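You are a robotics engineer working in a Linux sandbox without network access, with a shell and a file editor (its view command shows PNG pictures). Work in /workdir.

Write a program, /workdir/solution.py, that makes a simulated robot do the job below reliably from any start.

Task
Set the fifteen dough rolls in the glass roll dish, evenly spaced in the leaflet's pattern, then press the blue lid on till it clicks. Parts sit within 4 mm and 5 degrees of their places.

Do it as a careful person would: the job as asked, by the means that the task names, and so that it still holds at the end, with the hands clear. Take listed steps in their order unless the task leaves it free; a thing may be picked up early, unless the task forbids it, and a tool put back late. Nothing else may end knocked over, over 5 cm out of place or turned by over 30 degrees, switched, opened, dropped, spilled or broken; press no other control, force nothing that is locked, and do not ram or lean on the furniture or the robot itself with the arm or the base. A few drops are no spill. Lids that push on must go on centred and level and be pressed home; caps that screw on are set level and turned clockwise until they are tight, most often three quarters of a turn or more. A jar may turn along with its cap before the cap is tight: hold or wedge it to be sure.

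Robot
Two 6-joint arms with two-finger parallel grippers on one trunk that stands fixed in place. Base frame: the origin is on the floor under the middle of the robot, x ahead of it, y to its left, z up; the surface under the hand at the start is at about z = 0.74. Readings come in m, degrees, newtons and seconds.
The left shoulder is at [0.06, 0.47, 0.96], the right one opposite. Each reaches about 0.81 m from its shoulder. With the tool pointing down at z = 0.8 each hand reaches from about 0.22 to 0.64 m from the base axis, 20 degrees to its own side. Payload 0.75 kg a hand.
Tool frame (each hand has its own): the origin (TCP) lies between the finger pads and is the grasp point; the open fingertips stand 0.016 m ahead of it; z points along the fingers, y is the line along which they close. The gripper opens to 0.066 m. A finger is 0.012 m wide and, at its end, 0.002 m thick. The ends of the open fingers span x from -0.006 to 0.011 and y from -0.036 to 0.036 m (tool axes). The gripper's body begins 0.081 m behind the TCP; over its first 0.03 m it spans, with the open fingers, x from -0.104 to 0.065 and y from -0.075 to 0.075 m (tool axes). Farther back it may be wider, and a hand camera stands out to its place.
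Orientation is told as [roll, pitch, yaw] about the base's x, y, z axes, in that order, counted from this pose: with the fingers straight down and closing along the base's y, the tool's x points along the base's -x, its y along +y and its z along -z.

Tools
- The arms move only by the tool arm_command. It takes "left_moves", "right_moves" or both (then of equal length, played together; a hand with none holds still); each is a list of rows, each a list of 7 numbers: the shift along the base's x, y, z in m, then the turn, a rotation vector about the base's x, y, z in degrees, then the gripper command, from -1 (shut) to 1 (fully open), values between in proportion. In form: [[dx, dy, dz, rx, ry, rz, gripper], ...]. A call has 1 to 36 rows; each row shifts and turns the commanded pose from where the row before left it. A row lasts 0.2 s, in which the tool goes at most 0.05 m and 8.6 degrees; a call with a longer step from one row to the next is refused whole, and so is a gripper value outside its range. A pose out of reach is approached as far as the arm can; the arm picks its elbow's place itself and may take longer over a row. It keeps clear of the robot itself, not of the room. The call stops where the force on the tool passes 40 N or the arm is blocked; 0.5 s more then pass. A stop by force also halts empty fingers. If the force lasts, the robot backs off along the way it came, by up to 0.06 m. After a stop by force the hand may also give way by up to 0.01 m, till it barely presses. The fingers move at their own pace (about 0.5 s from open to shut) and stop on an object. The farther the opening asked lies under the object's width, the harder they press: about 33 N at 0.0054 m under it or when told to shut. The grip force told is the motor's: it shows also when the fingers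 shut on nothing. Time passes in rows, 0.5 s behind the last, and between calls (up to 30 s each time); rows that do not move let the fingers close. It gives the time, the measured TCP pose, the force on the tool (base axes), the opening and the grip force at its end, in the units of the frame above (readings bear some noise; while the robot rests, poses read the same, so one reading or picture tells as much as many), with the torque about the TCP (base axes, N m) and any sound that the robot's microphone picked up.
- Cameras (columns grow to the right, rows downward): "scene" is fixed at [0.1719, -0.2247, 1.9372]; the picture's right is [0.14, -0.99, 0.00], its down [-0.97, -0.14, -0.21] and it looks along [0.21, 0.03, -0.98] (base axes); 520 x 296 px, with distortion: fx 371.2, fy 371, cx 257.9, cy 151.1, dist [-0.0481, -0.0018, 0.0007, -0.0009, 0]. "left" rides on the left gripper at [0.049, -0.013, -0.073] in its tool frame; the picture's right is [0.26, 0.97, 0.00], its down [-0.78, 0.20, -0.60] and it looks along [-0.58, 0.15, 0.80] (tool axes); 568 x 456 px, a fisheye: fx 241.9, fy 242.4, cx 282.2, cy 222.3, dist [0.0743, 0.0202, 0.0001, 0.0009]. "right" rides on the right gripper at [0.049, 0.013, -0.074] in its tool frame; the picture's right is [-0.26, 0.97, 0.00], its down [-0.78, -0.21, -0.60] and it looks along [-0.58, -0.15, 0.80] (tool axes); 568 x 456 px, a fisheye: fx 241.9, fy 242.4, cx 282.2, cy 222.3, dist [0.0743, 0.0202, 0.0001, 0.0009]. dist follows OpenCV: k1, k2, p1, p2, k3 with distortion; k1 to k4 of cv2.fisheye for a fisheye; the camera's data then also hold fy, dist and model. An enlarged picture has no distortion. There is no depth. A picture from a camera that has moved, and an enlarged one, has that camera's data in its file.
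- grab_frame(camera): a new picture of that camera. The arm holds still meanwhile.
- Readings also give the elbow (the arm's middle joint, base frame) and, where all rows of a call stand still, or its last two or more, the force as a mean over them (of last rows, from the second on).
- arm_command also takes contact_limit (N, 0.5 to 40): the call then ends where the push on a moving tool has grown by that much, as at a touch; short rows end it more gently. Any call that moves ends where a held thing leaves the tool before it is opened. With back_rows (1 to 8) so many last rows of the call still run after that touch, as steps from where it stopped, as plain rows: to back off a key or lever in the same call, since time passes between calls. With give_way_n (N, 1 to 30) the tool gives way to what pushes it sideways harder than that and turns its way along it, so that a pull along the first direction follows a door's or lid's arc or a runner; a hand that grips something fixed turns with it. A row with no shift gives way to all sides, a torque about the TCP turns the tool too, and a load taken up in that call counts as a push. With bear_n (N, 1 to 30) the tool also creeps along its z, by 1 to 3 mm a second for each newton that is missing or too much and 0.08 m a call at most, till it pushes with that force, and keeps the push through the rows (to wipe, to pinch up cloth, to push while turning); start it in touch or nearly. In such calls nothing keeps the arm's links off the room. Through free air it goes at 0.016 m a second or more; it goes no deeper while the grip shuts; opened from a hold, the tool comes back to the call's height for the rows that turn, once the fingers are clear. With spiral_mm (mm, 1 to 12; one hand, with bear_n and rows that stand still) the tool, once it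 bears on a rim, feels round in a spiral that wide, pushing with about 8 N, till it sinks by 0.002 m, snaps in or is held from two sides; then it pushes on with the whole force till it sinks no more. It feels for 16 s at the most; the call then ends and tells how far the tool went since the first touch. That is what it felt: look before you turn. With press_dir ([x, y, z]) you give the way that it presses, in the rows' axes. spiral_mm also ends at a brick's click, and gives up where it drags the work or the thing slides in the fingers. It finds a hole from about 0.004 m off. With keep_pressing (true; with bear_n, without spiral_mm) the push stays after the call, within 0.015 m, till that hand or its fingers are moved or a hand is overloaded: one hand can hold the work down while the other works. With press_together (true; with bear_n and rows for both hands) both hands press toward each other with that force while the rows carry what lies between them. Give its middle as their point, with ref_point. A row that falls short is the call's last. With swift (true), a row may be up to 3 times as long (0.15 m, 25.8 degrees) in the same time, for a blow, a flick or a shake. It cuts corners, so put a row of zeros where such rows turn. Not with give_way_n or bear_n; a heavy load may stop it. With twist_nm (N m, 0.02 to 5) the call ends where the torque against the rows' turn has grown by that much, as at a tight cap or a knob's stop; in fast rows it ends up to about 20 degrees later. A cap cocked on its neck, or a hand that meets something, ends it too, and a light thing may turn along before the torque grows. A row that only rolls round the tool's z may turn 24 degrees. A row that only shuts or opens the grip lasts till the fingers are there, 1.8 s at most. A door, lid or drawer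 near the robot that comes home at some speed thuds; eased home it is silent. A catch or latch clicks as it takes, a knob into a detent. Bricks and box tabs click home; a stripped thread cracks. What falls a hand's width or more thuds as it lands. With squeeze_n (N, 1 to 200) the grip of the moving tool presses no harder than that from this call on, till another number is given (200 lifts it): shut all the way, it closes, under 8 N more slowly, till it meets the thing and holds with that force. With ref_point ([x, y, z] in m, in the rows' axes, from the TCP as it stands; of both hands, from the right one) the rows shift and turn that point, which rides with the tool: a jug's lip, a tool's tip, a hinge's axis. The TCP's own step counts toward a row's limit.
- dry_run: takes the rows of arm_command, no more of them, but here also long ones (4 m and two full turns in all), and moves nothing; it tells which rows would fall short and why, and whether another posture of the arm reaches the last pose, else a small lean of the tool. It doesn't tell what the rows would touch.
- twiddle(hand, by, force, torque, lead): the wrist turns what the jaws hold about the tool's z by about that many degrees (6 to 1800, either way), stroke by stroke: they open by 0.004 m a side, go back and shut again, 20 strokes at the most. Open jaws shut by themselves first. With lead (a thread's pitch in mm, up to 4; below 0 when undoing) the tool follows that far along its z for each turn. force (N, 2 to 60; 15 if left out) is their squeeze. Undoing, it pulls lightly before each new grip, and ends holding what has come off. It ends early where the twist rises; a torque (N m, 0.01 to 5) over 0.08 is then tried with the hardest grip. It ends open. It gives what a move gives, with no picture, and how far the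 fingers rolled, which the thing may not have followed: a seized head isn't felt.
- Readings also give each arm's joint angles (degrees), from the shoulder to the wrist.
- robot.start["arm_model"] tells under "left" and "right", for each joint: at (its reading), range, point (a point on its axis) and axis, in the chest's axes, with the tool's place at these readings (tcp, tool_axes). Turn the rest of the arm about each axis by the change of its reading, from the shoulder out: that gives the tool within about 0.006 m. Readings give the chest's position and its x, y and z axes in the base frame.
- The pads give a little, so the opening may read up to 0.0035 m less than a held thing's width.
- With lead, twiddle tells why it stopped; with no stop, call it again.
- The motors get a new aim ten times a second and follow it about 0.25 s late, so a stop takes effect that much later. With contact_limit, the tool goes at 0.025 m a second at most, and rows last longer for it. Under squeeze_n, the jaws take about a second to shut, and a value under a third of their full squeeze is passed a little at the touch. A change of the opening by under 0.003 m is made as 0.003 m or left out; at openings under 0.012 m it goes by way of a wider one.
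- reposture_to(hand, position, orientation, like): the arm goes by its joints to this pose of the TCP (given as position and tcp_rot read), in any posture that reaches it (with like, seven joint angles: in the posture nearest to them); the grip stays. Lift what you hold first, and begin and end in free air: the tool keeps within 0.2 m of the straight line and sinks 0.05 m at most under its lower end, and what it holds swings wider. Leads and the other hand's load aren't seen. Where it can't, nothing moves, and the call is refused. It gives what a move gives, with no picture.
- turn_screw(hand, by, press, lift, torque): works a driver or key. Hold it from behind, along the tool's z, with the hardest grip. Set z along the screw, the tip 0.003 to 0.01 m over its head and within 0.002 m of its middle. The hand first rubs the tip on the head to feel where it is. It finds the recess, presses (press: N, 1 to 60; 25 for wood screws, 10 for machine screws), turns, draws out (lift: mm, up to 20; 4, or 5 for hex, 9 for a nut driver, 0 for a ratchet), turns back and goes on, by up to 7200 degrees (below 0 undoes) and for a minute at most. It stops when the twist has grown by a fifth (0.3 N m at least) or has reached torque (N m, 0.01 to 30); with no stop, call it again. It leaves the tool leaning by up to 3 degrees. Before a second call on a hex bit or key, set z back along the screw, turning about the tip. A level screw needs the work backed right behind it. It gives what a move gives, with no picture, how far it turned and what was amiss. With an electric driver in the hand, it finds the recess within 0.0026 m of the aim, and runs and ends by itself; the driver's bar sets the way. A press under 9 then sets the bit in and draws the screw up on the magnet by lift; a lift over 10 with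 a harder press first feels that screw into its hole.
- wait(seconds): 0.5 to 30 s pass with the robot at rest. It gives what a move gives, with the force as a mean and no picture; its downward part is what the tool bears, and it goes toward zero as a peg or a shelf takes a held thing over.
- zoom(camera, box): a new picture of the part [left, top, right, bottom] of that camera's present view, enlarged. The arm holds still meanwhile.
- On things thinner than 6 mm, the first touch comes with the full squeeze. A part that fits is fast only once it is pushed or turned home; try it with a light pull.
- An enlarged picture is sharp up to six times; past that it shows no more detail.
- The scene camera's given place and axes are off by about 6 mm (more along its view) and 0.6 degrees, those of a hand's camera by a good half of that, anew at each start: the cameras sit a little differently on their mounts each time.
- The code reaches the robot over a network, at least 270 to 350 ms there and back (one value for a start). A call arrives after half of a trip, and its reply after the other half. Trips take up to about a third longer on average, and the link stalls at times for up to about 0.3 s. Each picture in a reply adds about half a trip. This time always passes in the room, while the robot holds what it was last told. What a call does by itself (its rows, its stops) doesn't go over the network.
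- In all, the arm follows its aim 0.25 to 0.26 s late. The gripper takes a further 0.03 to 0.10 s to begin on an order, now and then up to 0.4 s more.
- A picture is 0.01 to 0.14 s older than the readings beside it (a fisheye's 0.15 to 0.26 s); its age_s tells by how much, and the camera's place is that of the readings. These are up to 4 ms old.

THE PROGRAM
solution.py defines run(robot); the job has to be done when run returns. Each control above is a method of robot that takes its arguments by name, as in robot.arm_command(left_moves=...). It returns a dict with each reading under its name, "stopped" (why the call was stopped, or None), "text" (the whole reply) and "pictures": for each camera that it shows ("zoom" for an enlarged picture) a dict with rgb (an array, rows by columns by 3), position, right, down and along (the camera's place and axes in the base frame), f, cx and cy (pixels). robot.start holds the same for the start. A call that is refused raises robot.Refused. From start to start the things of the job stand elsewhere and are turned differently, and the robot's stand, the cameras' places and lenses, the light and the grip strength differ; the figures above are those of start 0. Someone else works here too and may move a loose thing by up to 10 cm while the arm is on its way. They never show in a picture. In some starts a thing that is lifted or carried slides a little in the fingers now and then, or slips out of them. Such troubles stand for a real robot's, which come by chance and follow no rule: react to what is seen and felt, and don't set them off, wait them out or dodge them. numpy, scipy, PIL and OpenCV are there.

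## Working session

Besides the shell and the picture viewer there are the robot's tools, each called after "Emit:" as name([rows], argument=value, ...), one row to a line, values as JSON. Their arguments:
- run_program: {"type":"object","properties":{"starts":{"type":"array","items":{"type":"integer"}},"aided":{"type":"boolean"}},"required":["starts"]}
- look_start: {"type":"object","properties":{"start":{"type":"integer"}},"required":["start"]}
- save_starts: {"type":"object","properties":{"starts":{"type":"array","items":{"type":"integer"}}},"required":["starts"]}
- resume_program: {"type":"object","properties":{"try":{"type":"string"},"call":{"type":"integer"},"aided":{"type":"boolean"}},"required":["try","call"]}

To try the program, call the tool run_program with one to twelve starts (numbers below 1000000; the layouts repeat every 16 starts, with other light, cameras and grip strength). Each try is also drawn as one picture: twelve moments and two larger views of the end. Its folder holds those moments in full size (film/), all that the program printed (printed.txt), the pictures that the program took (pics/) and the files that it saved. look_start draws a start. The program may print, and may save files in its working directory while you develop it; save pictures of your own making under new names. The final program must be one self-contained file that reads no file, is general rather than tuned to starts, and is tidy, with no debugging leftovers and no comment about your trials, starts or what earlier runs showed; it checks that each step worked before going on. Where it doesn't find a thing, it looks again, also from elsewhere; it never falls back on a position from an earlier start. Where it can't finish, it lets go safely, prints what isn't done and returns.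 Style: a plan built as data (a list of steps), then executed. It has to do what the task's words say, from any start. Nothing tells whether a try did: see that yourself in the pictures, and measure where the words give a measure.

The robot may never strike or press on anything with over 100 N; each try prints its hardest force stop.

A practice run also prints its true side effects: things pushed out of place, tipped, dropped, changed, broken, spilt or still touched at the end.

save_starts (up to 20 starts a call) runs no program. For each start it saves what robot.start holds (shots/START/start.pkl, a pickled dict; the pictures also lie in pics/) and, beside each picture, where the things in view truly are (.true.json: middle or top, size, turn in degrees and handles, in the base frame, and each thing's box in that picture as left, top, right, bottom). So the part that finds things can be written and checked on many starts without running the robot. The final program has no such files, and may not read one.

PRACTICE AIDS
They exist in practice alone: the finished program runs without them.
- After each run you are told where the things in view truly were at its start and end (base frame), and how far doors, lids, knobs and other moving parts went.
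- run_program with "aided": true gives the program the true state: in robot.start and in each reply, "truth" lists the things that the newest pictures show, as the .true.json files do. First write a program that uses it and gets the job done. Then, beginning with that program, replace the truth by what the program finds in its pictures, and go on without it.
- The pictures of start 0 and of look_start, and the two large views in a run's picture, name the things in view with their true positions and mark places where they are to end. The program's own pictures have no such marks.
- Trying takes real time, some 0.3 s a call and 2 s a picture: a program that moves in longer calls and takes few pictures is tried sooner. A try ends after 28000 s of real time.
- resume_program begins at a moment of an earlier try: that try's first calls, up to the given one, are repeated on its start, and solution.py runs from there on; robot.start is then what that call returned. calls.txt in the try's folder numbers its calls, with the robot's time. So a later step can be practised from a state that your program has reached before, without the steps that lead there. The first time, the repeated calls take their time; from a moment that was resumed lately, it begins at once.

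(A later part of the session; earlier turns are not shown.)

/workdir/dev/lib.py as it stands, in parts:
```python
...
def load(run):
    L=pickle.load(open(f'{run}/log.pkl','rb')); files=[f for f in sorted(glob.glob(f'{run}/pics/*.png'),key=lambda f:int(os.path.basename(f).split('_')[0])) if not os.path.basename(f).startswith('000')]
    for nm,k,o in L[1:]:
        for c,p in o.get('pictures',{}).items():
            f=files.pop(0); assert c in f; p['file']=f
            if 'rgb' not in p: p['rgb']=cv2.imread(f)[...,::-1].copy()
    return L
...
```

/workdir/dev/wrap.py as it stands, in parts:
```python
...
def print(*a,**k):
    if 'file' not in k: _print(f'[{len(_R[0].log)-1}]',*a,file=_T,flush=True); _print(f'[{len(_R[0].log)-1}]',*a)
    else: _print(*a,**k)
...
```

Emit:
run_program(starts=[80,82,83,84,86,87,89,90,92,93,94,95], aided=true)

```text
start 80: the program ran to its end; ended at 2184 s after 964 calls; force stops 0; side effects: none; picture: runs/013_start80/film.png
truly, at the start (base frame, m): glass roll dish middle [0.353, -0.263, 0.767], turned -91.0 degrees; rye dough roll middle [0.462, 0.161, 0.77], turned 60.0 degrees; white dough roll middle [0.258, -0.015, 0.77], turned 129.0 degrees; poppy seed dough roll middle [0.535, 0.167, 0.77], turned 90.0 degrees; white dough roll middle [0.509, 0.249, 0.758], turned -139.0 degrees; rye dough roll middle [0.25, 0.096, 0.77], turned 77.0 degrees; white dough roll middle [0.541, -0.176, 0.758], turned 112.0 degrees; poppy seed dough roll middle [0.436, 0.069, 0.77], turned 97.0 degrees; rye dough roll middle [0.269, 0.236, 0.758], turned -99.0 degrees; poppy seed dough roll middle [0.622, 0.094, 0.758], turned -128.0 degrees; white dough roll middle [0.453, -0.014, 0.77], turned 158.0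 degrees; rye dough roll middle [0.333, 0.004, 0.77], turned 0.0 degrees; white dough roll middle [0.427, 0.233, 0.758], turned -89.0 degrees; poppy seed dough roll middle [0.338, 0.255, 0.758], turned -2.0 degrees; white dough roll middle [0.529, 0.065, 0.77], turned -157.0 degrees; rye dough roll middle [0.566, -0.043, 0.758], turned -24.0 degrees
truly, at the end (base frame, m): roll dish lid middle [0.353, -0.263, 0.811], turned 89.0 degrees
[114] Trouble in step 'set roll 4': a rye roll is not where it was.
[180] Trouble in step 'set roll 4': INJECTED drop of Roll at [ 0.389 -0.159  0.902] row 9/16.
[243] Trouble in step 'set roll 3': INJECTED drop of Roll at [ 0.347 -0.145  0.835] row 4/8.
[818] Trouble in step 'lay the lid on the dish': INJECTED drop of Placement at [ 0.367 -0.347  0.905] row 33/42.
[964] Done: the fifteen rolls are in the pattern and the lid has clicked.
calls 965 cpu 97s

start 82: the program ran to its end; ended at 3269 s after 1346 calls; force stops 0; side effects: none; picture: runs/013_start82/film.png
truly, at the start (base frame, m): glass roll dish middle [0.366, -0.363, 0.767], turned -92.0 degrees; rye dough roll middle [0.616, 0.071, 0.758], turned 149.0 degrees; white dough roll middle [0.245, -0.082, 0.77], turned -40.0 degrees; poppy seed dough roll middle [0.616, -0.086, 0.758], turned 139.0 degrees; white dough roll middle [0.388, -0.012, 0.77], turned 81.0 degrees; rye dough roll middle [0.245, 0.064, 0.77], turned 110.0 degrees; white dough roll middle [0.583, -0.336, 0.758], turned -2.0 degrees; poppy seed dough roll middle [0.546, -0.161, 0.758], turned -80.0 degrees; rye dough roll middle [0.568, -0.236, 0.758], turned -41.0 degrees; poppy seed dough roll middle [0.541, -0.083, 0.77], turned -109.0 degrees; white dough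 roll middle [0.241, -0.007, 0.77], turned 0.0 degrees; rye dough roll middle [0.312, -0.084, 0.77], turned 50.0 degrees; white dough roll middle [0.463, 0.163, 0.758], turned 161.0 degrees; poppy seed dough roll middle [0.309, 0.155, 0.758], turned -47.0 degrees; white dough roll middle [0.425, -0.094, 0.77], turned -169.0 degrees; rye dough roll middle [0.494, -0.011, 0.77], turned 176.0 degrees
truly, at the end (base frame, m): glass roll dish middle [0.366, -0.363, 0.767], turned -92.0 degrees; rye dough roll middle [0.366, -0.363, 0.763], turned 142.0 degrees; white dough roll middle [0.37, -0.247, 0.763], turned -100.0 degrees; poppy seed dough roll middle [0.365, -0.421, 0.763], turned -98.0 degrees; white dough roll middle [0.426, -0.422, 0.763], turned 33.0 degrees; rye dough roll middle [0.299, -0.478, 0.763], turned -164.0 degrees; white dough roll middle [0.301, -0.419, 0.763], turned -19.0 degrees; poppy seed dough roll middle [0.43, -0.364, 0.763], turned -103.0 degrees; rye dough roll middle [0.432, -0.25, 0.763], turned -16.0 degrees; poppy seed dough roll middle [0.3, -0.362, 0.763], turned 56.0 degrees; white dough roll middle [0.302, -0.303, 0.763], turned -85.0 degrees; rye dough roll middle [0.305, -0.246, 0.763], turned -140.0 degrees; white dough roll middle [0.362, -0.479, 0.763], turned -15.0 degrees; poppy seed dough roll middle [0.368, -0.306, 0.763], turned -98.0 degrees; white dough roll middle [0.431, -0.306, 0.763], turned 150.0 degrees; rye dough roll middle [0.434, -0.488, 0.763], turned 80.0 degrees
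[82] Trouble in step 'set roll 2': INJECTED drop of Roll at [ 0.312 -0.233  0.855] row 21/28.
[426] Trouble in step 'set roll 12': INJECTED drop of Roll at [ 0.4   -0.466  0.913] row 17/18.
[721] Trouble in step 'set roll 15': neither hand gets at the rolls that are left.
[773] Trouble in step 'set roll 15': neither hand gets at the rolls that are left.
[825] Trouble in step 'set roll 15': neither hand gets at the rolls that are left.
[877] Trouble in step 'set roll 15': neither hand gets at the rolls that are left.
[929] Trouble in step 'set roll 15': neither hand gets at the rolls that are left.
[981] Trouble in step 'set roll 15': neither hand gets at the rolls that are left.
[1033] Trouble in step 'set roll 15': neither hand gets at the rolls that are left.
[1085] Trouble in step 'set roll 15': neither hand gets at the rolls that are left.
[1137] Trouble in step 'set roll 15': neither hand gets at the rolls that are left.
[1189] Trouble in step 'set roll 15': neither hand gets at the rolls that are left.
[1241] Trouble in step 'set roll 15': neither hand gets at the rolls that are left.
[1293] Trouble in step 'set roll 15': neither hand gets at the rolls that are left.
[1345] Trouble in step 'set roll 15': neither hand gets at the rolls that are left.
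[1346] Not done: set roll 15, check the pattern, take the lid, lay the lid on the dish, press the lid home, check the lid, clear the hands
calls 1347 cpu 223s

start 83: the program ran to its end; ended at 2340 s after 1006 calls; force stops 0; side effects: none; picture: runs/013_start83/film.png
truly, at the start (base frame, m): glass roll dish middle [0.357, -0.246, 0.767], turned -89.0 degrees; rye dough roll middle [0.382, 0.247, 0.758], turned 61.0 degrees; white dough roll middle [0.296, 0.005, 0.77], turned -153.0 degrees; poppy seed dough roll middle [0.475, 0.154, 0.77], turned -32.0 degrees; white dough roll middle [0.386, 0.167, 0.77], turned 60.0 degrees; rye dough roll middle [0.279, 0.161, 0.77], turned -170.0 degrees; white dough roll middle [0.498, 0.244, 0.758], turned -98.0 degrees; poppy seed dough roll middle [0.619, 0.064, 0.758], turned -40.0 degrees; rye dough roll middle [0.384, 0.091, 0.77], turned -100.0 degrees; poppy seed dough roll middle [0.575, -0.222, 0.758], turned -97.0 degrees; white dough roll middle [0.241, 0.093, 0.77], turned 0.0 degrees; rye dough roll middle [0.544, -0.116, 0.758], turned -148.0 degrees; white dough roll middle [0.374, -0.003, 0.77], turned -104.0 degrees; poppy seed dough roll middle [0.3, 0.253, 0.758], turned -48.0 degrees; white dough roll middle [0.46, 0.038, 0.77], turned 80.0 degrees; rye dough roll middle [0.543, 0.007, 0.77], turned -41.0 degrees
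truly, at the end (base frame, m): glass roll dish middle [0.356, -0.246, 0.767], turned -89.0 degrees; roll dish lid middle [0.356, -0.246, 0.811], turned 91.0 degrees
[99] Trouble in step 'set roll 3': INJECTED drop of Roll at [ 0.356 -0.188  0.853] row 0/7.
[213] Trouble in step 'set roll 5': INJECTED drop of Roll at [ 0.356 -0.301  0.908] row 0/18.
[478] Trouble in step 'set roll 8': a rye roll is not where it was.
[852] Trouble in step 'lay the lid on the dish': INJECTED drop of Placement at [ 0.381 -0.431  0.865] row 32/43.
[1006] Done: the fifteen rolls are in the pattern and the lid has clicked.
calls 1007 cpu 97s

start 84: the program ran to its end; ended at 2146 s after 973 calls; force stops 0; side effects: none; picture: runs/013_start84/film.png
truly, at the start (base frame, m): glass roll dish middle [0.375, -0.35, 0.767], turned -90.0 degrees; rye dough roll middle [0.47, 0.143, 0.758], turned 126.0 degrees; white dough roll middle [0.245, -0.082, 0.77], turned -40.0 degrees; poppy seed dough roll middle [0.619, -0.072, 0.758], turned 17.0 degrees; white dough roll middle [0.43, 0.038, 0.77], turned 19.0 degrees; rye dough roll middle [0.301, 0.068, 0.77], turned -25.0 degrees; white dough roll middle [0.521, -0.111, 0.77], turned 106.0 degrees; poppy seed dough roll middle [0.542, 0.056, 0.77], turned -16.0 degrees; rye dough roll middle [0.43, -0.111, 0.77], turned -171.0 degrees; poppy seed dough roll middle [0.549, 0.162, 0.758], turned -140.0 degrees; white dough roll middle [0.241, -0.007, 0.77], turned 0.0 degrees; rye dough roll middle [0.386, -0.039, 0.77], turned -155.0 degrees; white dough roll middle [0.368, 0.141, 0.758], turned -158.0 degrees; poppy seed dough roll middle [0.253, 0.145, 0.758], turned -76.0 degrees; white dough roll middle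 [0.538, -0.225, 0.758], turned -140.0 degrees; rye dough roll middle [0.457, -0.042, 0.77], turned -87.0 degrees
truly, at the end (base frame, m): roll dish lid middle [0.375, -0.35, 0.811], turned 90.0 degrees
[100] Trouble in step 'set roll 3': INJECTED drop of Roll at [ 0.359 -0.181  0.86 ] row 7/16.
[223] Trouble in step 'set roll 6': INJECTED drop of Roll at [ 0.439 -0.167  0.858] row 6/13.
[825] Trouble in step 'lay the lid on the dish': INJECTED drop of Placement at [ 0.408 -0.714  0.861] row 22/40.
[973] Done: the fifteen rolls are in the pattern and the lid has clicked.
calls 974 cpu 91s

start 86: the program ran to its end; ended at 2521 s after 1046 calls; force stops 0; side effects: none; picture: runs/013_start86/film.png
truly, at the start (base frame, m): glass roll dish middle [0.333, -0.3, 0.767], turned -86.0 degrees; rye dough roll middle [0.428, 0.14, 0.77], turned 76.0 degrees; white dough roll middle [0.245, -0.032, 0.77], turned -40.0 degrees; poppy seed dough roll middle [0.528, 0.037, 0.77], turned 10.0 degrees; white dough roll middle [0.385, 0.214, 0.758], turned 177.0 degrees; rye dough roll middle [0.252, 0.183, 0.758], turned -71.0 degrees; white dough roll middle [0.598, 0.077, 0.758], turned 147.0 degrees; poppy seed dough roll middle [0.482, 0.216, 0.758], turned 159.0 degrees; rye dough roll middle [0.61, 0.167, 0.758], turned 152.0 degrees; poppy seed dough roll middle [0.367, 0.037, 0.77], turned -55.0 degrees; white dough roll middle [0.292, 0.082, 0.77], turned -95.0 degrees; rye dough roll middle [0.559, -0.109, 0.758], turned 168.0 degrees; white dough roll middle [0.527, 0.115, 0.77], turned 100.0 degrees; poppy seed dough roll middle [0.358, 0.11, 0.77], turned 102.0 degrees; white dough roll middle [0.315, -0.033, 0.77], turned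 14.0 degrees; rye dough roll middle [0.454, -0.033, 0.77], turned -96.0 degrees
truly, at the end (base frame, m): glass roll dish middle [0.334, -0.3, 0.767], turned -86.0 degrees; rye dough roll middle [0.389, -0.181, 0.763], turned 139.0 degrees; white dough roll middle [0.327, -0.184, 0.763], turned -109.0 degrees; poppy seed dough roll middle [0.339, -0.358, 0.763], turned -156.0 degrees; white dough roll middle [0.275, -0.363, 0.763], turned -108.0 degrees; rye dough roll middle [0.316, 0.025, 0.774], turned -177.0 degrees; white dough roll middle [0.402, -0.354, 0.763], turned 43.0 degrees; poppy seed dough roll middle [0.397, -0.296, 0.763], turned 39.0 degrees; rye dough roll middle [0.333, -0.3, 0.763], turned -157.0 degrees; poppy seed dough roll middle [0.33, -0.243, 0.763], turned -76.0 degrees; white dough roll middle [0.261, -0.428, 0.766], turned 72.0 degrees; rye dough roll middle [0.406, -0.411, 0.763], turned 62.0 degrees; white dough roll middle [0.392, -0.238, 0.763], turned 65.0 degrees; poppy seed dough roll middle [0.271, -0.304, 0.763], turned -174.0 degrees; white dough roll middle [0.265, -0.247, 0.763], turned -48.0 degrees; rye dough roll middle [0.262, -0.188, 0.763], turned -10.0 degrees
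[146] Trouble in step 'set roll 5': a white roll is not where it was.
[218] Trouble in step 'set roll 5': INJECTED drop of Roll at [ 0.357 -0.402  0.913] row 17/18.
[334] Trouble in step 'set roll 7': INJECTED drop of Roll at [ 0.345 -0.22   0.912] row 7/22.
[817] Trouble in step 'set roll 14': a move of the right arm was refused: row 1 steps farther than a row can; nothing moved.
[874] Trouble in step 'set roll 14': a move of the right arm was refused: row 1 steps farther than a row can; nothing moved.
[929] Trouble in step 'set roll 14': a rye roll is not where it was.
[994] Trouble in step 'set roll 14': the right hand does not get to [0.309 0.023 0.82 ].
[1035] Trouble in step 'look the table over': a move of the right arm was refused: row 1 steps farther than a row can; nothing moved.
[1035] Trouble in step 'look the table over': a move of the right arm was refused: row 1 steps farther than a row can; nothing moved.
[1035] Trouble in step 'look the table over': a move of the right arm was refused: row 1 steps farther than a row can; nothing moved.
[1035] Trouble in step 'look the table over': a move of the right arm was refused: row 1 steps farther than a row can; nothing moved.
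[1035] Trouble in step 'look the table over': a move of the right arm was refused: row 1 steps farther than a row can; nothing moved.
[1035] Trouble in step 'look the table over': a move of the right arm was refused: row 1 steps farther than a row can; nothing moved.
[1035] Trouble in step 'look the table over': a move of the right arm was refused: row 1 steps farther than a row can; nothing moved.
[1035] Trouble in step 'look the table over': a move of the right arm was refused: row 1 steps farther than a row can; nothing moved.
[1035] Not done: look the table over, set roll 1, set roll 2, set roll 3, set roll 4, set roll 5, set roll 6, set roll 7, set roll 8, set roll 9, set roll 10, set roll 11, set roll 12, set roll 13, set roll 14, set roll 15, check the pattern, take the lid, lay the lid on the dish, press the lid home, check the lid, clear the hands
calls 1036 cpu 157s

start 87: the program ran to its end; ended at 2857 s after 1226 calls; force stops 0; side effects: none; picture: runs/013_start87/film.png
truly, at the start (base frame, m): glass roll dish middle [0.365, -0.247, 0.767], turned -90.0 degrees; rye dough roll middle [0.502, 0.177, 0.77], turned 75.0 degrees; white dough roll middle [0.431, 0.006, 0.77], turned 162.0 degrees; poppy seed dough roll middle [0.511, 0.101, 0.77], turned 91.0 degrees; white dough roll middle [0.386, 0.167, 0.77], turned 60.0 degrees; rye dough roll middle [0.245, 0.164, 0.77], turned 110.0 degrees; white dough roll middle [0.608, 0.125, 0.758], turned -78.0 degrees; poppy seed dough roll middle [0.297, 0.239, 0.758], turned -120.0 degrees; rye dough roll middle [0.416, 0.091, 0.77], turned -130.0 degrees; poppy seed dough roll middle [0.565, -0.151, 0.758], turned -90.0 degrees; white dough roll middle [0.241, 0.093,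 0.77], turned 0.0 degrees; rye dough roll middle [0.312, 0.016, 0.77], turned 50.0 degrees; white dough roll middle [0.517, 0.267, 0.758], turned 153.0 degrees; poppy seed dough roll middle [0.312, 0.162, 0.77], turned 150.0 degrees; white dough roll middle [0.588, 0.217, 0.758], turned 97.0 degrees; rye dough roll middle [0.416, 0.237, 0.758], turned 168.0 degrees
truly, at the end (base frame, m): roll dish lid middle [0.365, -0.247, 0.811], turned 91.0 degrees
[213] Trouble in step 'set roll 6': INJECTED drop of Roll at [ 0.392 -0.145  0.917] row 13/16.
[275] Trouble in step 'set roll 5': INJECTED drop of Roll at [ 0.358 -0.13   0.856] row 7/8.
[475] Trouble in step 'set roll 6': a poppy roll is not where it was.
[603] Trouble in step 'set roll 8': a poppy roll is not where it was.
[1058] Trouble in step 'lay the lid on the dish': INJECTED drop of Placement at [ 0.388 -0.471  0.902] row 31/44.
[1226] Done: the fifteen rolls are in the pattern and the lid has clicked.
calls 1227 cpu 127s

start 89: the program ran to its end; ended at 2879 s after 1252 calls; force stops 0; side effects: none; picture: runs/013_start89/film.png
truly, at the start (base frame, m): glass roll dish middle [0.375, -0.15, 0.767], turned -90.0 degrees; rye dough roll middle [0.455, 0.261, 0.77], turned -90.0 degrees; white dough roll middle [0.298, 0.351, 0.758], turned -96.0 degrees; poppy seed dough roll middle [0.468, 0.333, 0.758], turned -180.0 degrees; white dough roll middle [0.582, 0.224, 0.764], turned -99.0 degrees; rye dough roll middle [0.245, 0.264, 0.77], turned 110.0 degrees; white dough roll middle [0.534, -0.001, 0.758], turned -176.0 degrees; poppy seed dough roll middle [0.49, 0.164, 0.77], turned 176.0 degrees; rye dough roll middle [0.37, 0.36, 0.758], turned -8.0 degrees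; poppy seed dough roll middle [0.588, 0.329, 0.758], turned -99.0 degrees; white dough roll middle [0.241, 0.193, 0.77], turned 0.0 degrees; rye dough roll middle [0.607, 0.083, 0.76], turned 95.0 degrees; white dough roll middle [0.387, 0.147, 0.77], turned 109.0 degrees; poppy seed dough roll middle [0.312, 0.262, 0.77], turned 150.0 degrees; white dough roll middle [0.284, 0.092, 0.77], turned 137.0 degrees; rye dough roll middle [0.55, -0.099, 0.758], turned -51.0 degrees
truly, at the end (base frame, m): roll dish lid middle [0.375, -0.15, 0.811], turned 90.0 degrees; floured roll board middle [0.385, 0.19, 0.746], turned -90.0 degrees
[227] Trouble in step 'set roll 6': INJECTED drop of Roll at [ 0.407 -0.048  0.911] row 14/17.
[435] Trouble in step 'set roll 6': INJECTED drop of Roll at [0.319 0.155 0.852] row 5/8.
[1109] Trouble in step 'lay the lid on the dish': INJECTED drop of Placement at [ 0.411 -0.538  0.862] row 21/44.
[1252] Done: the fifteen rolls are in the pattern and the lid has clicked.
calls 1253 cpu 137s

start 90: the program ran to its end; ended at 1919 s after 824 calls; force stops 0; side effects: none; picture: runs/013_start90/film.png
truly, at the start (base frame, m): glass roll dish middle [0.37, -0.199, 0.767], turned -92.0 degrees; rye dough roll middle [0.435, 0.211, 0.77], turned 99.0 degrees; white dough roll middle [0.245, 0.068, 0.77], turned -40.0 degrees; poppy seed dough roll middle [0.605, 0.151, 0.758], turned 5.0 degrees; white dough roll middle [0.409, 0.283, 0.758], turned 164.0 degrees; rye dough roll middle [0.327, 0.222, 0.77], turned 4.0 degrees; white dough roll middle [0.481, 0.285, 0.758], turned 142.0 degrees; poppy seed dough roll middle [0.319, 0.051, 0.77], turned 168.0 degrees; rye dough roll middle [0.412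, 0.145, 0.77], turned -8.0 degrees; poppy seed dough roll middle [0.513, 0.045, 0.77], turned -93.0 degrees; white dough roll middle [0.241, 0.143, 0.77], turned 0.0 degrees; rye dough roll middle [0.62, 0.08, 0.758], turned 99.0 degrees; white dough roll middle [0.511, 0.156, 0.77], turned -128.0 degrees; poppy seed dough roll middle [0.311, 0.297, 0.758], turned 11.0 degrees; white dough roll middle [0.435, 0.042, 0.77], turned -4.0 degrees; rye dough roll middle [0.601, 0.224, 0.758], turned 49.0 degrees
truly, at the end (base frame, m): roll dish lid middle [0.37, -0.198, 0.811], turned 88.0 degrees; floured roll board middle [0.385, 0.14, 0.746], turned -90.0 degrees
[203] Trouble in step 'set roll 7': INJECTED drop of Roll at [0.305 0.155 0.859] row 4/12.
[373] Trouble in step 'set roll 9': INJECTED drop of Roll at [0.283 0.063 0.861] row 7/8.
[706] Trouble in step 'lay the lid on the dish': INJECTED drop of Placement at [ 0.41  -0.574  0.899] row 12/42.
[824] Done: the fifteen rolls are in the pattern and the lid has clicked.
calls 825 cpu 81s

start 92: the program ran to its end; ended at 2534 s after 1076 calls; force stops 0; side effects: none; picture: runs/013_start92/film.png
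truly, at the start (base frame, m): glass roll dish middle [0.326, -0.152, 0.767], turned -92.0 degrees; rye dough roll middle [0.419, 0.27, 0.77], turned -162.0 degrees; white dough roll middle [0.287, 0.154, 0.77], turned 11.0 degrees; poppy seed dough roll middle [0.535, -0.128, 0.758], turned 26.0 degrees; white dough roll middle [0.497, 0.349, 0.758], turned 99.0 degrees; rye dough roll middle [0.289, 0.093, 0.77], turned 1.0 degrees; white dough roll middle [0.602, 0.225, 0.758], turned -90.0 degrees; poppy seed dough roll middle [0.302, 0.351, 0.758], turned -63.0 degrees; rye dough roll middle [0.561, 0.319, 0.758], turned -88.0 degrees; poppy seed dough roll middle [0.551, -0.049, 0.758], turned 80.0 degrees; white dough roll middle [0.222, 0.192, 0.77], turned 0.0 degrees; rye dough roll middle [0.509, 0.219, 0.77], turned 53.0 degrees; white dough roll middle [0.598, 0.146, 0.758], turned -104.0 degrees; poppy seed dough roll middle [0.429, 0.351, 0.758], turned 99.0 degrees; white dough roll middle [0.425, 0.1, 0.77], turned -138.0 degrees; rye dough roll middle [0.332, 0.247, 0.77], turned 51.0 degrees
truly, at the end (base frame, m): glass roll dish middle [0.327, -0.152, 0.767], turned -92.0 degrees; roll dish lid middle [0.327, -0.152, 0.811], turned 88.0 degrees; floured roll board middle [0.366, 0.191, 0.746], turned -90.0 degrees
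[118] Trouble in step 'set roll 3': INJECTED drop of Roll at [ 0.268 -0.149  0.857] row 0/7.
[432] Trouble in step 'set roll 7': INJECTED drop of Roll at [ 0.356 -0.057  0.915] row 1/22.
[950] Trouble in step 'lay the lid on the dish': INJECTED drop of Placement at [ 0.423 -0.535  0.856] row 2/41.
[1076] Done: the fifteen rolls are in the pattern and the lid has clicked.
calls 1077 cpu 108s

start 93: the program ran to its end; ended at 2948 s after 1251 calls; force stops 0; side effects: none; picture: runs/013_start93/film.png
truly, at the start (base frame, m): glass roll dish middle [0.325, -0.2, 0.767], turned -90.0 degrees; rye dough roll middle [0.563, 0.263, 0.758], turned 173.0 degrees; white dough roll middle [0.366, 0.284, 0.758], turned -97.0 degrees; poppy seed dough roll middle [0.465, 0.135, 0.77], turned 10.0 degrees; white dough roll middle [0.446, 0.07, 0.77], turned 4.0 degrees; rye dough roll middle [0.217, 0.115, 0.77], turned 12.0 degrees; white dough roll middle [0.469, 0.232, 0.77], turned 74.0 degrees; poppy seed dough roll middle [0.566, 0.05, 0.758], turned 85.0 degrees; rye dough roll middle [0.235, 0.044, 0.77], turned -104.0 degrees; poppy seed dough roll middle [0.535, -0.103, 0.758], turned 5.0 degrees; white dough roll middle [0.22, 0.286, 0.758], turned 0.0 degrees; rye dough roll middle [0.491, -0.022, 0.758], turned 76.0 degrees; white dough roll middle [0.562, 0.117, 0.758], turned 121.0 degrees; poppy seed dough roll middle [0.576, 0.198, 0.758], turned 79.0 degrees; white dough roll middle [0.379, 0.07, 0.77], turned -147.0 degrees; rye dough roll middle [0.296, 0.296, 0.758], turned 156.0 degrees
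truly, at the end (base frame, m): roll dish lid middle [0.325, -0.2, 0.811], turned -90.0 degrees; floured roll board middle [0.322, 0.137, 0.746], turned -90.0 degrees
[65] Trouble in step 'set roll 1': INJECTED drop of Roll at [ 0.264 -0.085  0.831] row 2/7.
[164] Trouble in step 'set roll 3': a poppy roll is not where it was.
[247] Trouble in step 'set roll 3': INJECTED drop of Roll at [ 0.327 -0.139  0.855] row 2/7.
[509] Trouble in step 'set roll 7': a poppy roll is not where it was.
[563] Trouble in step 'set roll 7': a poppy roll is not where it was.
[1044] Trouble in step 'set roll 15': a poppy roll is not where it was.
[1136] Trouble in step 'lay the lid on the dish': INJECTED drop of Placement at [ 0.367 -0.622  0.896] row 7/32.
[1251] Done: the fifteen rolls are in the pattern and the lid has clicked.
calls 1252 cpu 147s

start 94: the program ran to its end; ended at 3151 s after 1370 calls; force stops 0; side effects: none; picture: runs/013_start94/film.png
truly, at the start (base frame, m): glass roll dish middle [0.361, -0.153, 0.767], turned -86.0 degrees; rye dough roll middle [0.294, 0.204, 0.77], turned 155.0 degrees; white dough roll middle [0.245, 0.118, 0.77], turned -40.0 degrees; poppy seed dough roll middle [0.536, 0.041, 0.758], turned 102.0 degrees; white dough roll middle [0.612, 0.299, 0.758], turned 31.0 degrees; rye dough roll middle [0.287, 0.347, 0.758], turned 55.0 degrees; white dough roll middle [0.456, 0.119, 0.77], turned 160.0 degrees; poppy seed dough roll middle [0.339, 0.108, 0.77], turned -70.0 degrees; rye dough roll middle [0.51, 0.364, 0.758], turned -169.0 degrees; poppy seed dough roll middle [0.631, 0.182, 0.758], turned 143.0 degrees; white dough roll middle [0.373, 0.27, 0.77], turned 169.0 degrees; rye dough roll middle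 [0.255, 0.277, 0.77], turned -75.0 degrees; white dough roll middle [0.523, 0.294, 0.77], turned -123.0 degrees; poppy seed dough roll middle [0.361, 0.342, 0.758], turned 116.0 degrees; white dough roll middle [0.623, 0.115, 0.758], turned -112.0 degrees; rye dough roll middle [0.407, 0.195, 0.77], turned 53.0 degrees
truly, at the end (base frame, m): roll dish lid middle [0.361, -0.153, 0.811], turned 94.0 degrees; floured roll board middle [0.385, 0.19, 0.746], turned -90.0 degrees
[72] Trouble in step 'set roll 1': INJECTED drop of Roll at [ 0.345 -0.039  0.856] row 0/7.
[263] Trouble in step 'set roll 4': INJECTED drop of Roll at [0.258 0.102 0.849] row 5/8.
[435] Trouble in step 'set roll 7': the left hand has lost its hold.
[855] Trouble in step 'set roll 15': the left arm was stopped: stopped in row 3 (right hand): the held thing left the tool; the commanded pose is now the measured one.
[859] Trouble in step 'put down what is held': the right hand has lost its hold.
[1224] Trouble in step 'lay the lid on the dish': INJECTED drop of Placement at [ 0.347 -0.153  0.888] row 40/44.
[1370] Done: the fifteen rolls are in the pattern and the lid has clicked.
calls 1371 cpu 146s

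start 95: the program ran to its end; ended at 3170 s after 1343 calls; force stops 0; side effects: none; picture: runs/013_start95/film.png
truly, at the start (base frame, m): glass roll dish middle [0.373, -0.203, 0.767], turned -92.0 degrees; rye dough roll middle [0.415, 0.3, 0.758], turned -121.0 degrees; white dough roll middle [0.245, 0.068, 0.77], turned -40.0 degrees; poppy seed dough roll middle [0.558, -0.146, 0.758], turned -106.0 degrees; white dough roll middle [0.386, 0.217, 0.77], turned 60.0 degrees; rye dough roll middle [0.245, 0.214, 0.77], turned 110.0 degrees; white dough roll middle [0.608, 0.093, 0.758], turned 139.0 degrees; poppy seed dough roll middle [0.316, 0.137, 0.77], turned -150.0 degrees; rye dough roll middle [0.561, 0.161, 0.77], turned 95.0 degrees; poppy seed dough roll middle [0.585, -0.036, 0.758], turned -89.0 degrees; white dough roll middle [0.283, 0.297, 0.758], turned -50.0 degrees; rye dough roll middle [0.312, 0.066, 0.77], turned 50.0 degrees; white dough roll middle [0.587, 0.264, 0.758], turned 38.0 degrees; poppy seed dough roll middle [0.312, 0.212, 0.77], turned 150.0 degrees; white dough roll middle [0.49, 0.159, 0.77], turned -67.0 degrees; rye dough roll middle [0.475, 0.086, 0.77], turned -171.0 degrees
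truly, at the end (base frame, m): glass roll dish middle [0.373, -0.203, 0.767], turned -92.0 degrees; rye dough roll middle [0.433, -0.32, 0.763], turned 86.0 degrees; white dough roll middle [0.376, -0.087, 0.763], turned -100.0 degrees; poppy seed dough roll middle [0.374, -0.146, 0.763], turned -74.0 degrees; white dough roll middle [0.31, -0.143, 0.763], turned 129.0 degrees; rye dough roll middle [0.441, -0.089, 0.763], turned 170.0 degrees; white dough roll middle [0.307, -0.259, 0.763], turned 134.0 degrees; poppy seed dough roll middle [0.378, -0.017, 0.758], turned -131.0 degrees; rye dough roll middle [0.305, -0.317, 0.763], turned 160.0 degrees; poppy seed dough roll middle [0.308, -0.201, 0.763], turned 18.0 degrees; white dough roll middle [0.435, -0.263, 0.763], turned -113.0 degrees; rye dough roll middle [0.313, -0.085, 0.763], turned 122.0 degrees; white dough roll middle [0.369, -0.319, 0.763], turned -8.0 degrees; poppy seed dough roll middle [0.437, -0.204, 0.763], turned 80.0 degrees; white dough roll middle [0.44, -0.147, 0.763], turned 157.0 degrees; rye dough roll middle [0.373, -0.203, 0.763], turned -104.0 degrees
[140] Trouble in step 'set roll 4': INJECTED drop of Roll at [0.316 0.105 0.852] row 3/24.
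[310] Trouble in step 'set roll 7': INJECTED drop of Roll at [0.317 0.212 0.828] row 3/8.
[718] Trouble in step 'set roll 15': neither hand gets at the rolls that are left.
[770] Trouble in step 'set roll 15': neither hand gets at the rolls that are left.
[822] Trouble in step 'set roll 15': neither hand gets at the rolls that are left.
[874] Trouble in step 'set roll 15': neither hand gets at the rolls that are left.
[926] Trouble in step 'set roll 15': neither hand gets at the rolls that are left.
[978] Trouble in step 'set roll 15': neither hand gets at the rolls that are left.
[1030] Trouble in step 'set roll 15': neither hand gets at the rolls that are left.
[1082] Trouble in step 'set roll 15': neither hand gets at the rolls that are left.
[1134] Trouble in step 'set roll 15': neither hand gets at the rolls that are left.
[1186] Trouble in step 'set roll 15': neither hand gets at the rolls that are left.
[1238] Trouble in step 'set roll 15': neither hand gets at the rolls that are left.
[1290] Trouble in step 'set roll 15': neither hand gets at the rolls that are left.
[1342] Trouble in step 'set roll 15': neither hand gets at the rolls that are left.
[1343] Not done: set roll 15, check the pattern, take the lid, lay the lid on the dish, press the lid home, check the lid, clear the hands
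calls 1344 cpu 231s
```

```bash
cd /workdir; timeout 500 python3 dev/score.py runs/013_start*; python3 dev/an.py runs/013_start86 740 1040 -s | cut -c1-200 | head -60
```

```text
013_start80 n 15 ok 15 err max 2.0 rms 1.1 mean [ 0.2 -0.6] | calls 965 surveys 6 takes 27 redo 3 dishlooks 2 pass 1 | seat ['1.3 0.2 2.5 t0.4', '-0.6 1.0 -0.9 t0.0']
013_start82 IndexError('list index out of range') | calls 1347 surveys 17 takes 23 redo 4 dishlooks 2 pass 0 | seat []
013_start83 n 15 ok 15 err max 1.9 rms 0.7 mean [ 0.1 -0.1] | calls 1007 surveys 6 takes 29 redo 6 dishlooks 2 pass 1 | seat ['-2.0 0.9 5.8 t1.2', '-0.1 1.2 -0.7 t0.0']
013_start84 n 15 ok 15 err max 2.2 rms 1.4 mean [-0.2  0.8] | calls 974 surveys 6 takes 26 redo 4 dishlooks 1 pass 0 | seat ['2.9 0.5 0.6 t0.3', '-0.6 0.7 -1.3 t0.2']
013_start86 IndexError('list index out of range') | calls 1036 surveys 16 takes 31 redo 4 dishlooks 5 pass 1 | seat []
013_start87 n 15 ok 15 err max 2.2 rms 1.2 mean [-0.1 -0.3] | calls 1227 surveys 8 takes 35 redo 8 dishlooks 2 pass 1 | seat ['1.1 1.3 2.3 t0.6', '0.1 0.9 -0.8 t0.1']
013_start89 n 15 ok 15 err max 2.2 rms 1.2 mean [ 0.5 -0.3] | calls 1253 surveys 8 takes 35 redo 5 dishlooks 3 pass 2 | seat ['1.0 -0.3 3.4 t0.2', '1.0 1.1 -1.0 t0.7']
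013_start90 n 15 ok 15 err max 2.5 rms 1.1 mean [-0.4 -0.1] | calls 825 surveys 4 takes 26 redo 0 dishlooks 2 pass 0 | seat ['1.2 0.5 2.7 t0.6', '-0.3 0.8 -1.0 t0.2']
013_start92 n 15 ok 15 err max 2.5 rms 1.2 mean [0.4 0.5] | calls 1077 surveys 6 takes 32 redo 5 dishlooks 3 pass 1 | seat ['-1.0 -0.0 5.8 t0.5', '0.3 0.7 -0.4 t0.6']
013_start93 n 15 ok 15 err max 2.0 rms 1.3 mean [-0.6 -0.7] | calls 1252 surveys 10 takes 34 redo 4 dishlooks 2 pass 1 | seat ['1.4 1.1 2.5 t0.6', '-0.0 0.9 -0.3 t0.6']
013_start94 n 15 ok 15 err max 2.4 rms 1.4 mean [ 0.2 -0.5] | calls 1371 surveys 8 takes 39 redo 7 dishlooks 4 pass 2 | seat ['3.3 1.1 3.4 t0.5', '-0.4 0.4 -0.4 t0.6']
013_start95 IndexError('list index out of range') | calls 1344 surveys 15 takes 26 redo 1 dishlooks 2 pass 0 | seat []
752-774 carry_to_place  
  752-761 take right poppy [0.392 0.002 0.766] [11. -8. 55.] 
754-760 close_in  
  761-773 leave right [ -9. -10. -42.] -> [ 0.39  -0.298  0.759] 
774-774 set_aside  
774-774 carry_to_place  
774-791 set_aside  
  774-782 take left rye [0.607 0.162 0.755] [-10. -18. -29.] 
776-781 close_in  
782-791 put_on_board  
  782-791 leave left [-11.  -8. -55.] -> [0.392 0.002 0.766] 
791-809 carry_to_place  
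  791-799 take right rye [0.392 0.002 0.766] [ 6. -4. 55.] 
793-798 close_in  
  799-808 leave right [  5.   5. 132.] -> [ 0.326 -0.302  0.759] 
809-809 set_aside  
809-817 set_aside  !! a move of the right arm was refused: row 1 steps farther than a row can; nothing moved
  809-817 take right rye [0.315 0.02  0.774] [-22. -38. 133.] !! a move of the right arm was refused: row 1 steps farther than a row can; nothing moved
810-817 close_in  !! a move of the right arm was refused: row 1 steps farther than a row can; nothing moved
      814-817 trim r err 0.2 -1.7 37.9 !! a move of the right arm was refused: row 1 steps farther than a row can; nothing moved
817-817 put_down  
817-817 uncover_dish  
817-871 survey  
871-871 set_aside  
871-874 set_aside  !! a move of the right arm was refused: row 1 steps farther than a row can; nothing moved
  871-874 take right rye [0.315 0.02  0.774] [-22. -38. 133.] !! a move of the right arm was refused: row 1 steps farther than a row can; nothing moved
872-874 close_in  !! a move of the right arm was refused: row 1 steps farther than a row can; nothing moved
      874-874 trim r err -7.4 -17.9 -3.3 !! a move of the right arm was refused: row 1 steps farther than a row can; nothing moved
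874-874 put_down  
874-874 uncover_dish  
874-927 survey  
927-927 set_aside  
927-929 set_aside  !! a rye roll is not where it was
  927-929 take right rye [0.315 0.019 0.774] [-22. -38. 132.] !! a rye roll is not where it was
928-929 close_in  !! a rye roll is not where it was
    929-929 see_roll rye moved 0.0 0.0 0.0 !! a rye roll is not where it was
929-929 put_down  
929-929 uncover_dish  
929-982 survey  
982-982 set_aside  
982-994 set_aside  !! the right hand does not get to [0.309 0.023 0.82 ]
  982-994 take right rye [0.315 0.02  0.774] [-22. -38. 132.] !! the right hand does not get to [0.309 0.023 0.82 ]
983-994 close_in  !! the right hand does not get to [0.309 0.023 0.82 ]
      985-994 trim r err -10.5 -44.3 2.2 !! the right hand does not get to [0.309 0.023 0.82 ]
994-994 put_down  
994-994 uncover_dish  
994-1035 survey  !! a move of the right arm was refused: row 1 steps farther than a row can; nothing moved
1035-1035 put_down  
1035-1035 uncover_dish  
1035-1035 survey  !! a move of the right arm was refused: row 1 steps farther than a row can; nothing moved
1035-1035 put_down  
1035-1035 uncover_dish  
1035-1035 survey  !! a move of the right arm was refused: row 1 steps farther than a row can; nothing moved
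1035-1035 put_down  
1035-1035 uncover_dish  
1035-1035 survey  !! a move of the right arm was refused: row 1 steps farther than a row can; nothing moved
1035-1035 put_down  
1035-1035 uncover_dish  
1035-1035 survey  !! a move of the right arm was refused: row 1 steps farther than a row can; nothing moved
1035-1035 put_down  
```

```bash
cd /workdir && python3 - <<'E'
import sys; sys.path.insert(0,'dev')
from an import *
run='runs/013_start86'; L=pickle.load(open(run+'/log.pkl','rb'))
for a,b in (806,822),(868,878),(985,1000),(1026,1036):
    for n in range(a,min(b,len(L))):
        nm,k,o=L[n]
        if nm!='arm_command': print(n,nm); continue
        h='right' if 'right_moves' in k else 'left'; r=np.array(k[h+'_moves'])
        print(n,h,len(r),'sum',r[:,:6].sum(0).round(3),'row1',r[0,:6].round(3),o[h+'_position'],o[h+'_joint angles'],o[h+'_force'],o['stopped'] or '', [l for l in o['text'].split('\n') if 'short' in l or 'reach' in l])
    print()
E
```

```text
806 right 2 sum [0. 0. 0. 0. 0. 0.] row1 [0. 0. 0. 0. 0. 0.] [0.3344, -0.297, 0.7661] [28.0, 21.3, 0.0, 126.5, 12.7, 33.2, -114.2] [-1.9, -1.0, -0.3]  []
807 right 6 sum [ 0.002  0.001  0.02   0.309 -0.813 -0.046] row1 [ 0.001 -0.     0.005 -0.011 -0.231 -0.047] [0.3342, -0.2963, 0.779] [28.1, 19.0, 0.0, 126.5, 12.0, 35.2, -113.5] [5.3, 2.7, -5.7]  []
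808 right 7 sum [ 0.003  0.001  0.076  0.702 -0.68  -0.15 ] row1 [ 0.005  0.002  0.011  0.362 -0.602 -0.126] [0.3332, -0.2963, 0.8519] [28.0, 7.6, 0.0, 124.0, 9.5, 48.8, -110.3] [-0.1, 0.8, -4.9]  []
809 grab_frame
810 right 17 sum [ -0.032   0.329   0.008 -26.35  -39.234  -1.671] row1 [0. 0. 0. 0. 0. 0.] [0.3077, 0.0329, 0.8625] [77.0, 58.6, 0.0, 41.9, -40.0, 92.5, -52.4] [-1.6, -6.0, 1.2]  []
811 grab_frame
812 right 5 sum [-0.001 -0.002 -0.046  0.123 -0.655  0.334] row1 [-0.    -0.001 -0.012 -0.035 -0.118  0.092] [0.3075, 0.0304, 0.8223] [77.1, 60.3, 0.0, 46.4, -40.4, 87.2, -48.0] [0.8, 0.7, 2.8]  []
813 grab_frame
814 right 6 sum [-0.     0.006 -0.036  0.647 -0.493 -0.025] row1 [ 0.     0.003 -0.003  0.644 -0.195 -0.003] [0.3072, 0.0301, 0.8209] [77.1, 60.5, 0.0, 46.4, -40.5, 87.2, -47.7] [-1.2, -4.0, 2.5]  ["right hand out of reach, approached as far as the arm can: row 1 (row 1: the arm would meet the robot's body; short by 0.004 m and 1.0 degrees)"]
815 right 3 sum [-0.001 -0.    -0.021 -0.613  0.551  1.119] row1 [-0.001 -0.    -0.021 -0.613  0.551  1.119] [0.3071, 0.0301, 0.8207] [77.1, 60.5, 0.0, 46.4, -40.5, 87.2, -47.7] [-0.6, -4.0, 2.6]  ["right hand out of reach, approached as far as the arm can: row 1 (row 1: the arm would meet the robot's body; short by 0.021 m and 1.0 degrees)"]
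816 right 3 sum [-0.001 -0.001 -0.021 -0.597  0.588  1.106] row1 [-0.001 -0.001 -0.021 -0.597  0.588  1.106] [0.3073, 0.0302, 0.8186] [77.2, 60.5, 0.0, 46.9, -40.8, 86.8, -47.5] [0.1, 5.6, 1.5]  ["right hand out of reach, approached as far as the arm can: row 1 (row 1: the arm would meet the robot's body; short by 0.021 m and 1.0 degrees)"]
817 right 3 sum [-0.002 -0.002 -0.021 -0.581  0.626  1.106] row1 [-0.002 -0.002 -0.021 -0.581  0.626  1.106] [0.3072, 0.0301, 0.8184] [77.2, 60.5, 0.0, 46.9, -40.8, 86.7, -47.5] [1.2, 4.0, 1.9]  ["right hand out of reach, approached as far as the arm can: row 1 (row 1: the arm would meet the robot's body; short by 0.021 m and 1.0 degrees)"]
818 right 32 sum [   0.053   -0.54     0.249   66.28    20.295 -124.656] row1 [ 0.001  0.003  0.024  0.025 -0.252 -0.266] [0.3585, -0.5064, 1.07] [-7.2, -11.7, 0.0, 100.9, 0.4, 89.9, -1.0] [-6.7, 0.4, -4.6]  []
819 left 14 sum [ 0.022 -0.314 -0.019 -1.018 24.782  5.068] row1 [ 0.002 -0.019 -0.004 -0.168  1.942  0.406] [0.3441, 0.1974, 0.9922] [37.4, 20.6, 0.0, 77.9, 13.0, 101.3, 40.6] [-7.1, 5.9, -2.1]  []
820 grab_frame
821 left 13 sum [ -0.034   0.099  -0.06  -24.752 -46.913 -20.344] row1 [-0.001  0.01  -0.003 -2.118 -3.247 -1.296] [0.3088, 0.2944, 0.9334] [28.2, -19.6, 0.0, 140.7, 19.9, 33.3, -8.9] [4.2, -2.4, -0.8]  []

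868 right 1 sum [0. 0. 0. 0. 0. 0.] row1 [0. 0. 0. 0. 0. 0.] [0.3323, -0.3483, 0.9179] [23.1, -7.3, 0.0, 126.9, 1.7, 55.7, 103.2] [6.9, 3.1, 0.2]  []
869 grab_frame
870 right 18 sum [ 0.031 -0.051 -0.027  4.462 17.342 80.09 ] row1 [ 0.003 -0.002 -0.002 -0.569  0.984  3.778] [0.3603, -0.3991, 0.8925] [11.2, 9.8, 0.0, 112.7, 3.3, 73.4, 10.5] [-7.0, -0.9, -1.5]  []
871 grab_frame
872 right 33 sum [ -0.067   0.439  -0.079 -38.752 -35.305 140.61 ] row1 [0. 0. 0. 0. 0. 0.] [0.2999, 0.0141, 0.8174] [76.1, 52.1, 0.0, 61.3, -37.0, 77.2, -50.3] [-1.9, -12.6, 4.8]  ["right hand out of reach, approached as far as the arm can: row 29 (row 29: the arm would meet the robot's body; short by 0.01 m and 3.0 degrees)"]
873 grab_frame
874 right 4 sum [ 0.006  0.009  0.001 -0.237 -6.856 -5.78 ] row1 [ 0.002  0.003  0.     0.05  -1.975 -1.902] [0.3, 0.0144, 0.8173] [76.2, 52.2, 0.0, 61.2, -37.0, 77.2, -50.3] [-1.4, -11.9, 4.6]  ["right hand out of reach, approached as far as the arm can: row 1 (row 1: the arm would meet the robot's body; short by 0.004 m and 3.0 degrees)"]
875 right 33 sum [   0.111   -0.56     0.276   62.44    31.495 -124.064] row1 [-0.001  0.005  0.023  0.344  0.711 -0.016] [0.4064, -0.5391, 1.0921] [-11.8, -4.2, 0.0, 89.0, 0.9, 90.4, -12.5] [-6.5, 2.0, -4.9]  []
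876 left 13 sum [ 0.029 -0.289 -0.01  -1.02  18.394 12.068] row1 [ 0.004 -0.02  -0.    -0.531  1.445  0.964] [0.3468, 0.2202, 0.9934] [35.8, 15.0, 0.0, 84.9, 10.1, 95.3, 45.2] [-7.5, 4.9, -2.7]  []
877 grab_frame

985 right 11 sum [  0.004  -0.042  -0.004 -10.603 -12.116  -5.494] row1 [ 0.001  0.001 -0.001 -0.686 -1.201 -0.088] [0.2478, -0.0702, 0.8177] [77.8, 34.6, 0.0, 93.3, -33.3, 64.8, -26.4] [-1.5, -7.2, 0.8]  ["right hand out of reach, approached as far as the arm can: row 6 (row 6: the arm would meet the robot's body; short by 0.005 m and 2.0 degrees)"]
986 right 3 sum [0.009 0.013 0.011 3.012 0.072 1.289] row1 [0.009 0.013 0.011 3.012 0.072 1.289] [0.2563, -0.0586, 0.823] [77.0, 34.6, 0.0, 91.6, -33.4, 63.6, -27.9] [-0.4, 1.5, -2.6]  []
987 right 3 sum [0.006 0.006 0.    1.358 0.057 1.201] row1 [0.006 0.006 0.    1.358 0.057 1.201] [0.2607, -0.0538, 0.8229] [76.4, 34.5, 0.0, 91.5, -33.5, 61.9, -28.6] [-1.4, -2.8, -1.9]  []
988 right 3 sum [0.006 0.006 0.    1.33  0.042 1.217] row1 [0.006 0.006 0.    1.33  0.042 1.217] [0.2672, -0.0477, 0.8239] [75.6, 34.5, 0.0, 91.0, -33.7, 60.1, -30.0] [-1.4, -4.6, -0.2]  []
989 right 3 sum [ 0.006  0.006 -0.     1.296  0.028  1.248] row1 [ 0.006  0.006 -0.     1.296  0.028  1.248] [0.2729, -0.0412, 0.8248] [75.0, 34.5, 0.0, 90.6, -33.9, 58.2, -31.1] [-1.7, -6.2, -0.8]  []
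990 right 3 sum [ 0.005  0.006 -0.     1.263  0.017  1.273] row1 [ 0.005  0.006 -0.     1.263  0.017  1.273] [0.2781, -0.0352, 0.8252] [74.4, 34.5, 0.0, 90.5, -34.1, 56.1, -32.1] [-1.5, -4.7, 0.6]  []
991 right 3 sum [ 0.005  0.006 -0.     1.232  0.008  1.296] row1 [ 0.005  0.006 -0.     1.232  0.008  1.296] [0.2833, -0.0271, 0.8276] [73.9, 34.5, 0.0, 89.9, -34.5, 54.2, -33.0] [-3.3, -7.6, 2.1]  []
992 right 3 sum [ 0.005  0.006 -0.001  1.133  0.007  1.315] row1 [ 0.005  0.006 -0.001  1.133  0.007  1.315] [0.2884, -0.0226, 0.8271] [73.2, 34.8, 0.0, 89.5, -34.4, 52.7, -34.1] [-2.7, -7.5, 1.8]  []
993 right 3 sum [ 0.004  0.006 -0.001  1.114  0.002  1.358] row1 [ 0.004  0.006 -0.001  1.114  0.002  1.358] [0.2918, -0.0156, 0.8249] [72.9, 35.2, 0.0, 89.3, -34.9, 50.3, -35.0] [-2.1, -8.9, 2.2]  []
994 right 3 sum [ 0.004  0.006 -0.001  1.153 -0.008  1.361] row1 [ 0.004  0.006 -0.001  1.153 -0.008  1.361] [0.297, -0.0114, 0.8244] [72.2, 35.5, 0.0, 88.8, -34.5, 49.0, -36.3] [-2.9, -7.7, 2.2]  []
995 right 31 sum [   0.302   -0.535    0.297   32.51    27.252 -111.618] row1 [-0.003  0.002  0.019 -0.126  1.558 -0.604] [0.6026, -0.4709, 1.123] [-0.1, 42.1, 0.0, 12.8, 0.0, 110.0, -21.2] [0.5, -0.9, -1.6]  ['right hand out of reach, approached as far as the arm can: row 28 (row 28: the arm is stretched; short by 0.018 m and 3.0 degrees)']
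996 left 14 sum [ 0.04  -0.312 -0.01   3.992 21.026 13.437] row1 [ 0.005 -0.019  0.     0.087  1.522  0.91 ] [0.3586, 0.1968, 0.9923] [38.0, 23.2, 0.0, 73.5, 9.4, 103.1, 49.7] [-8.4, 6.4, -3.5]  []
997 grab_frame
998 left 16 sum [ -0.042   0.125  -0.062 -26.325 -44.289 -52.67 ] row1 [-0.001  0.009 -0.002 -2.201 -2.183 -2.599] [0.3166, 0.3202, 0.9314] [22.1, -18.0, 0.0, 138.1, 19.1, 40.3, -36.6] [5.2, -2.2, 0.9]  []
999 grab_frame

1026 right 18 sum [ -0.119  -0.093   0.014 -86.464   8.555 -46.253] row1 [-0.003 -0.007  0.006 -5.179  0.712 -2.534] [0.3564, -0.118, 1.0359] [64.1, 43.9, 0.0, 40.4, -43.8, 125.4, 68.7] [-2.0, -1.6, 0.8]  ['right hand out of reach, approached as far as the arm can: row 15 (row 15: joint 5 at its end (1 is at the shoulder); short by 0.005 m and 4.0 degrees)']
1027 grab_frame
1028 right 29 sum [  0.055   0.05    0.043 130.915  16.586  41.332] row1 [-0.     0.001  0.003  3.349  2.697  1.05 ] [0.4093, -0.0682, 1.0777] [28.0, 21.6, 0.0, 90.3, 88.3, 72.8, -47.1] [0.4, 0.8, 2.7]  []
1029 grab_frame
1030 right 25 sum [  0.028  -0.11   -0.007 -55.168 -52.271  70.594] row1 [ 0.002 -0.006 -0.003 -1.2   -3.037  1.43 ] [0.4501, -0.1615, 1.0651] [27.6, 46.5, 0.0, 21.6, 33.5, 122.8, -64.8] [-18.7, -5.1, -13.0]  ['right hand out of reach, approached as far as the arm can: row 17 (row 17: joint 5 at its end (1 is at the shoulder); short by 0.003 m and 4.0 degrees)']
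1031 grab_frame
1032 right 21 sum [ -0.108  -0.305  -0.042   2.08  -40.161 -50.577] row1 [-0.006 -0.027 -0.001 -1.194 -1.099  0.121] [0.3325, -0.4742, 1.0284] [-18.2, -30.7, 0.0, 130.3, 27.3, 62.0, -91.4] [5.2, -2.7, 3.1]  []
1033 grab_frame
1034 right 14 sum [  0.084   0.221  -0.039  36.096 -49.912  -8.873] row1 [ 0.012  0.016 -0.002  1.182 -4.146  0.381] [0.3961, -0.3445, 1.0109] [12.9, -24.2, 0.0, 149.6, 133.0, 18.9, -173.9] [-0.3, -0.8, 3.5]  ['right hand out of reach, approached as far as the arm can: row 7 (row 7: joint 6 at its end (1 is at the shoulder); short by 0.011 m and 3.0 degrees)']
1035 grab_frame
```

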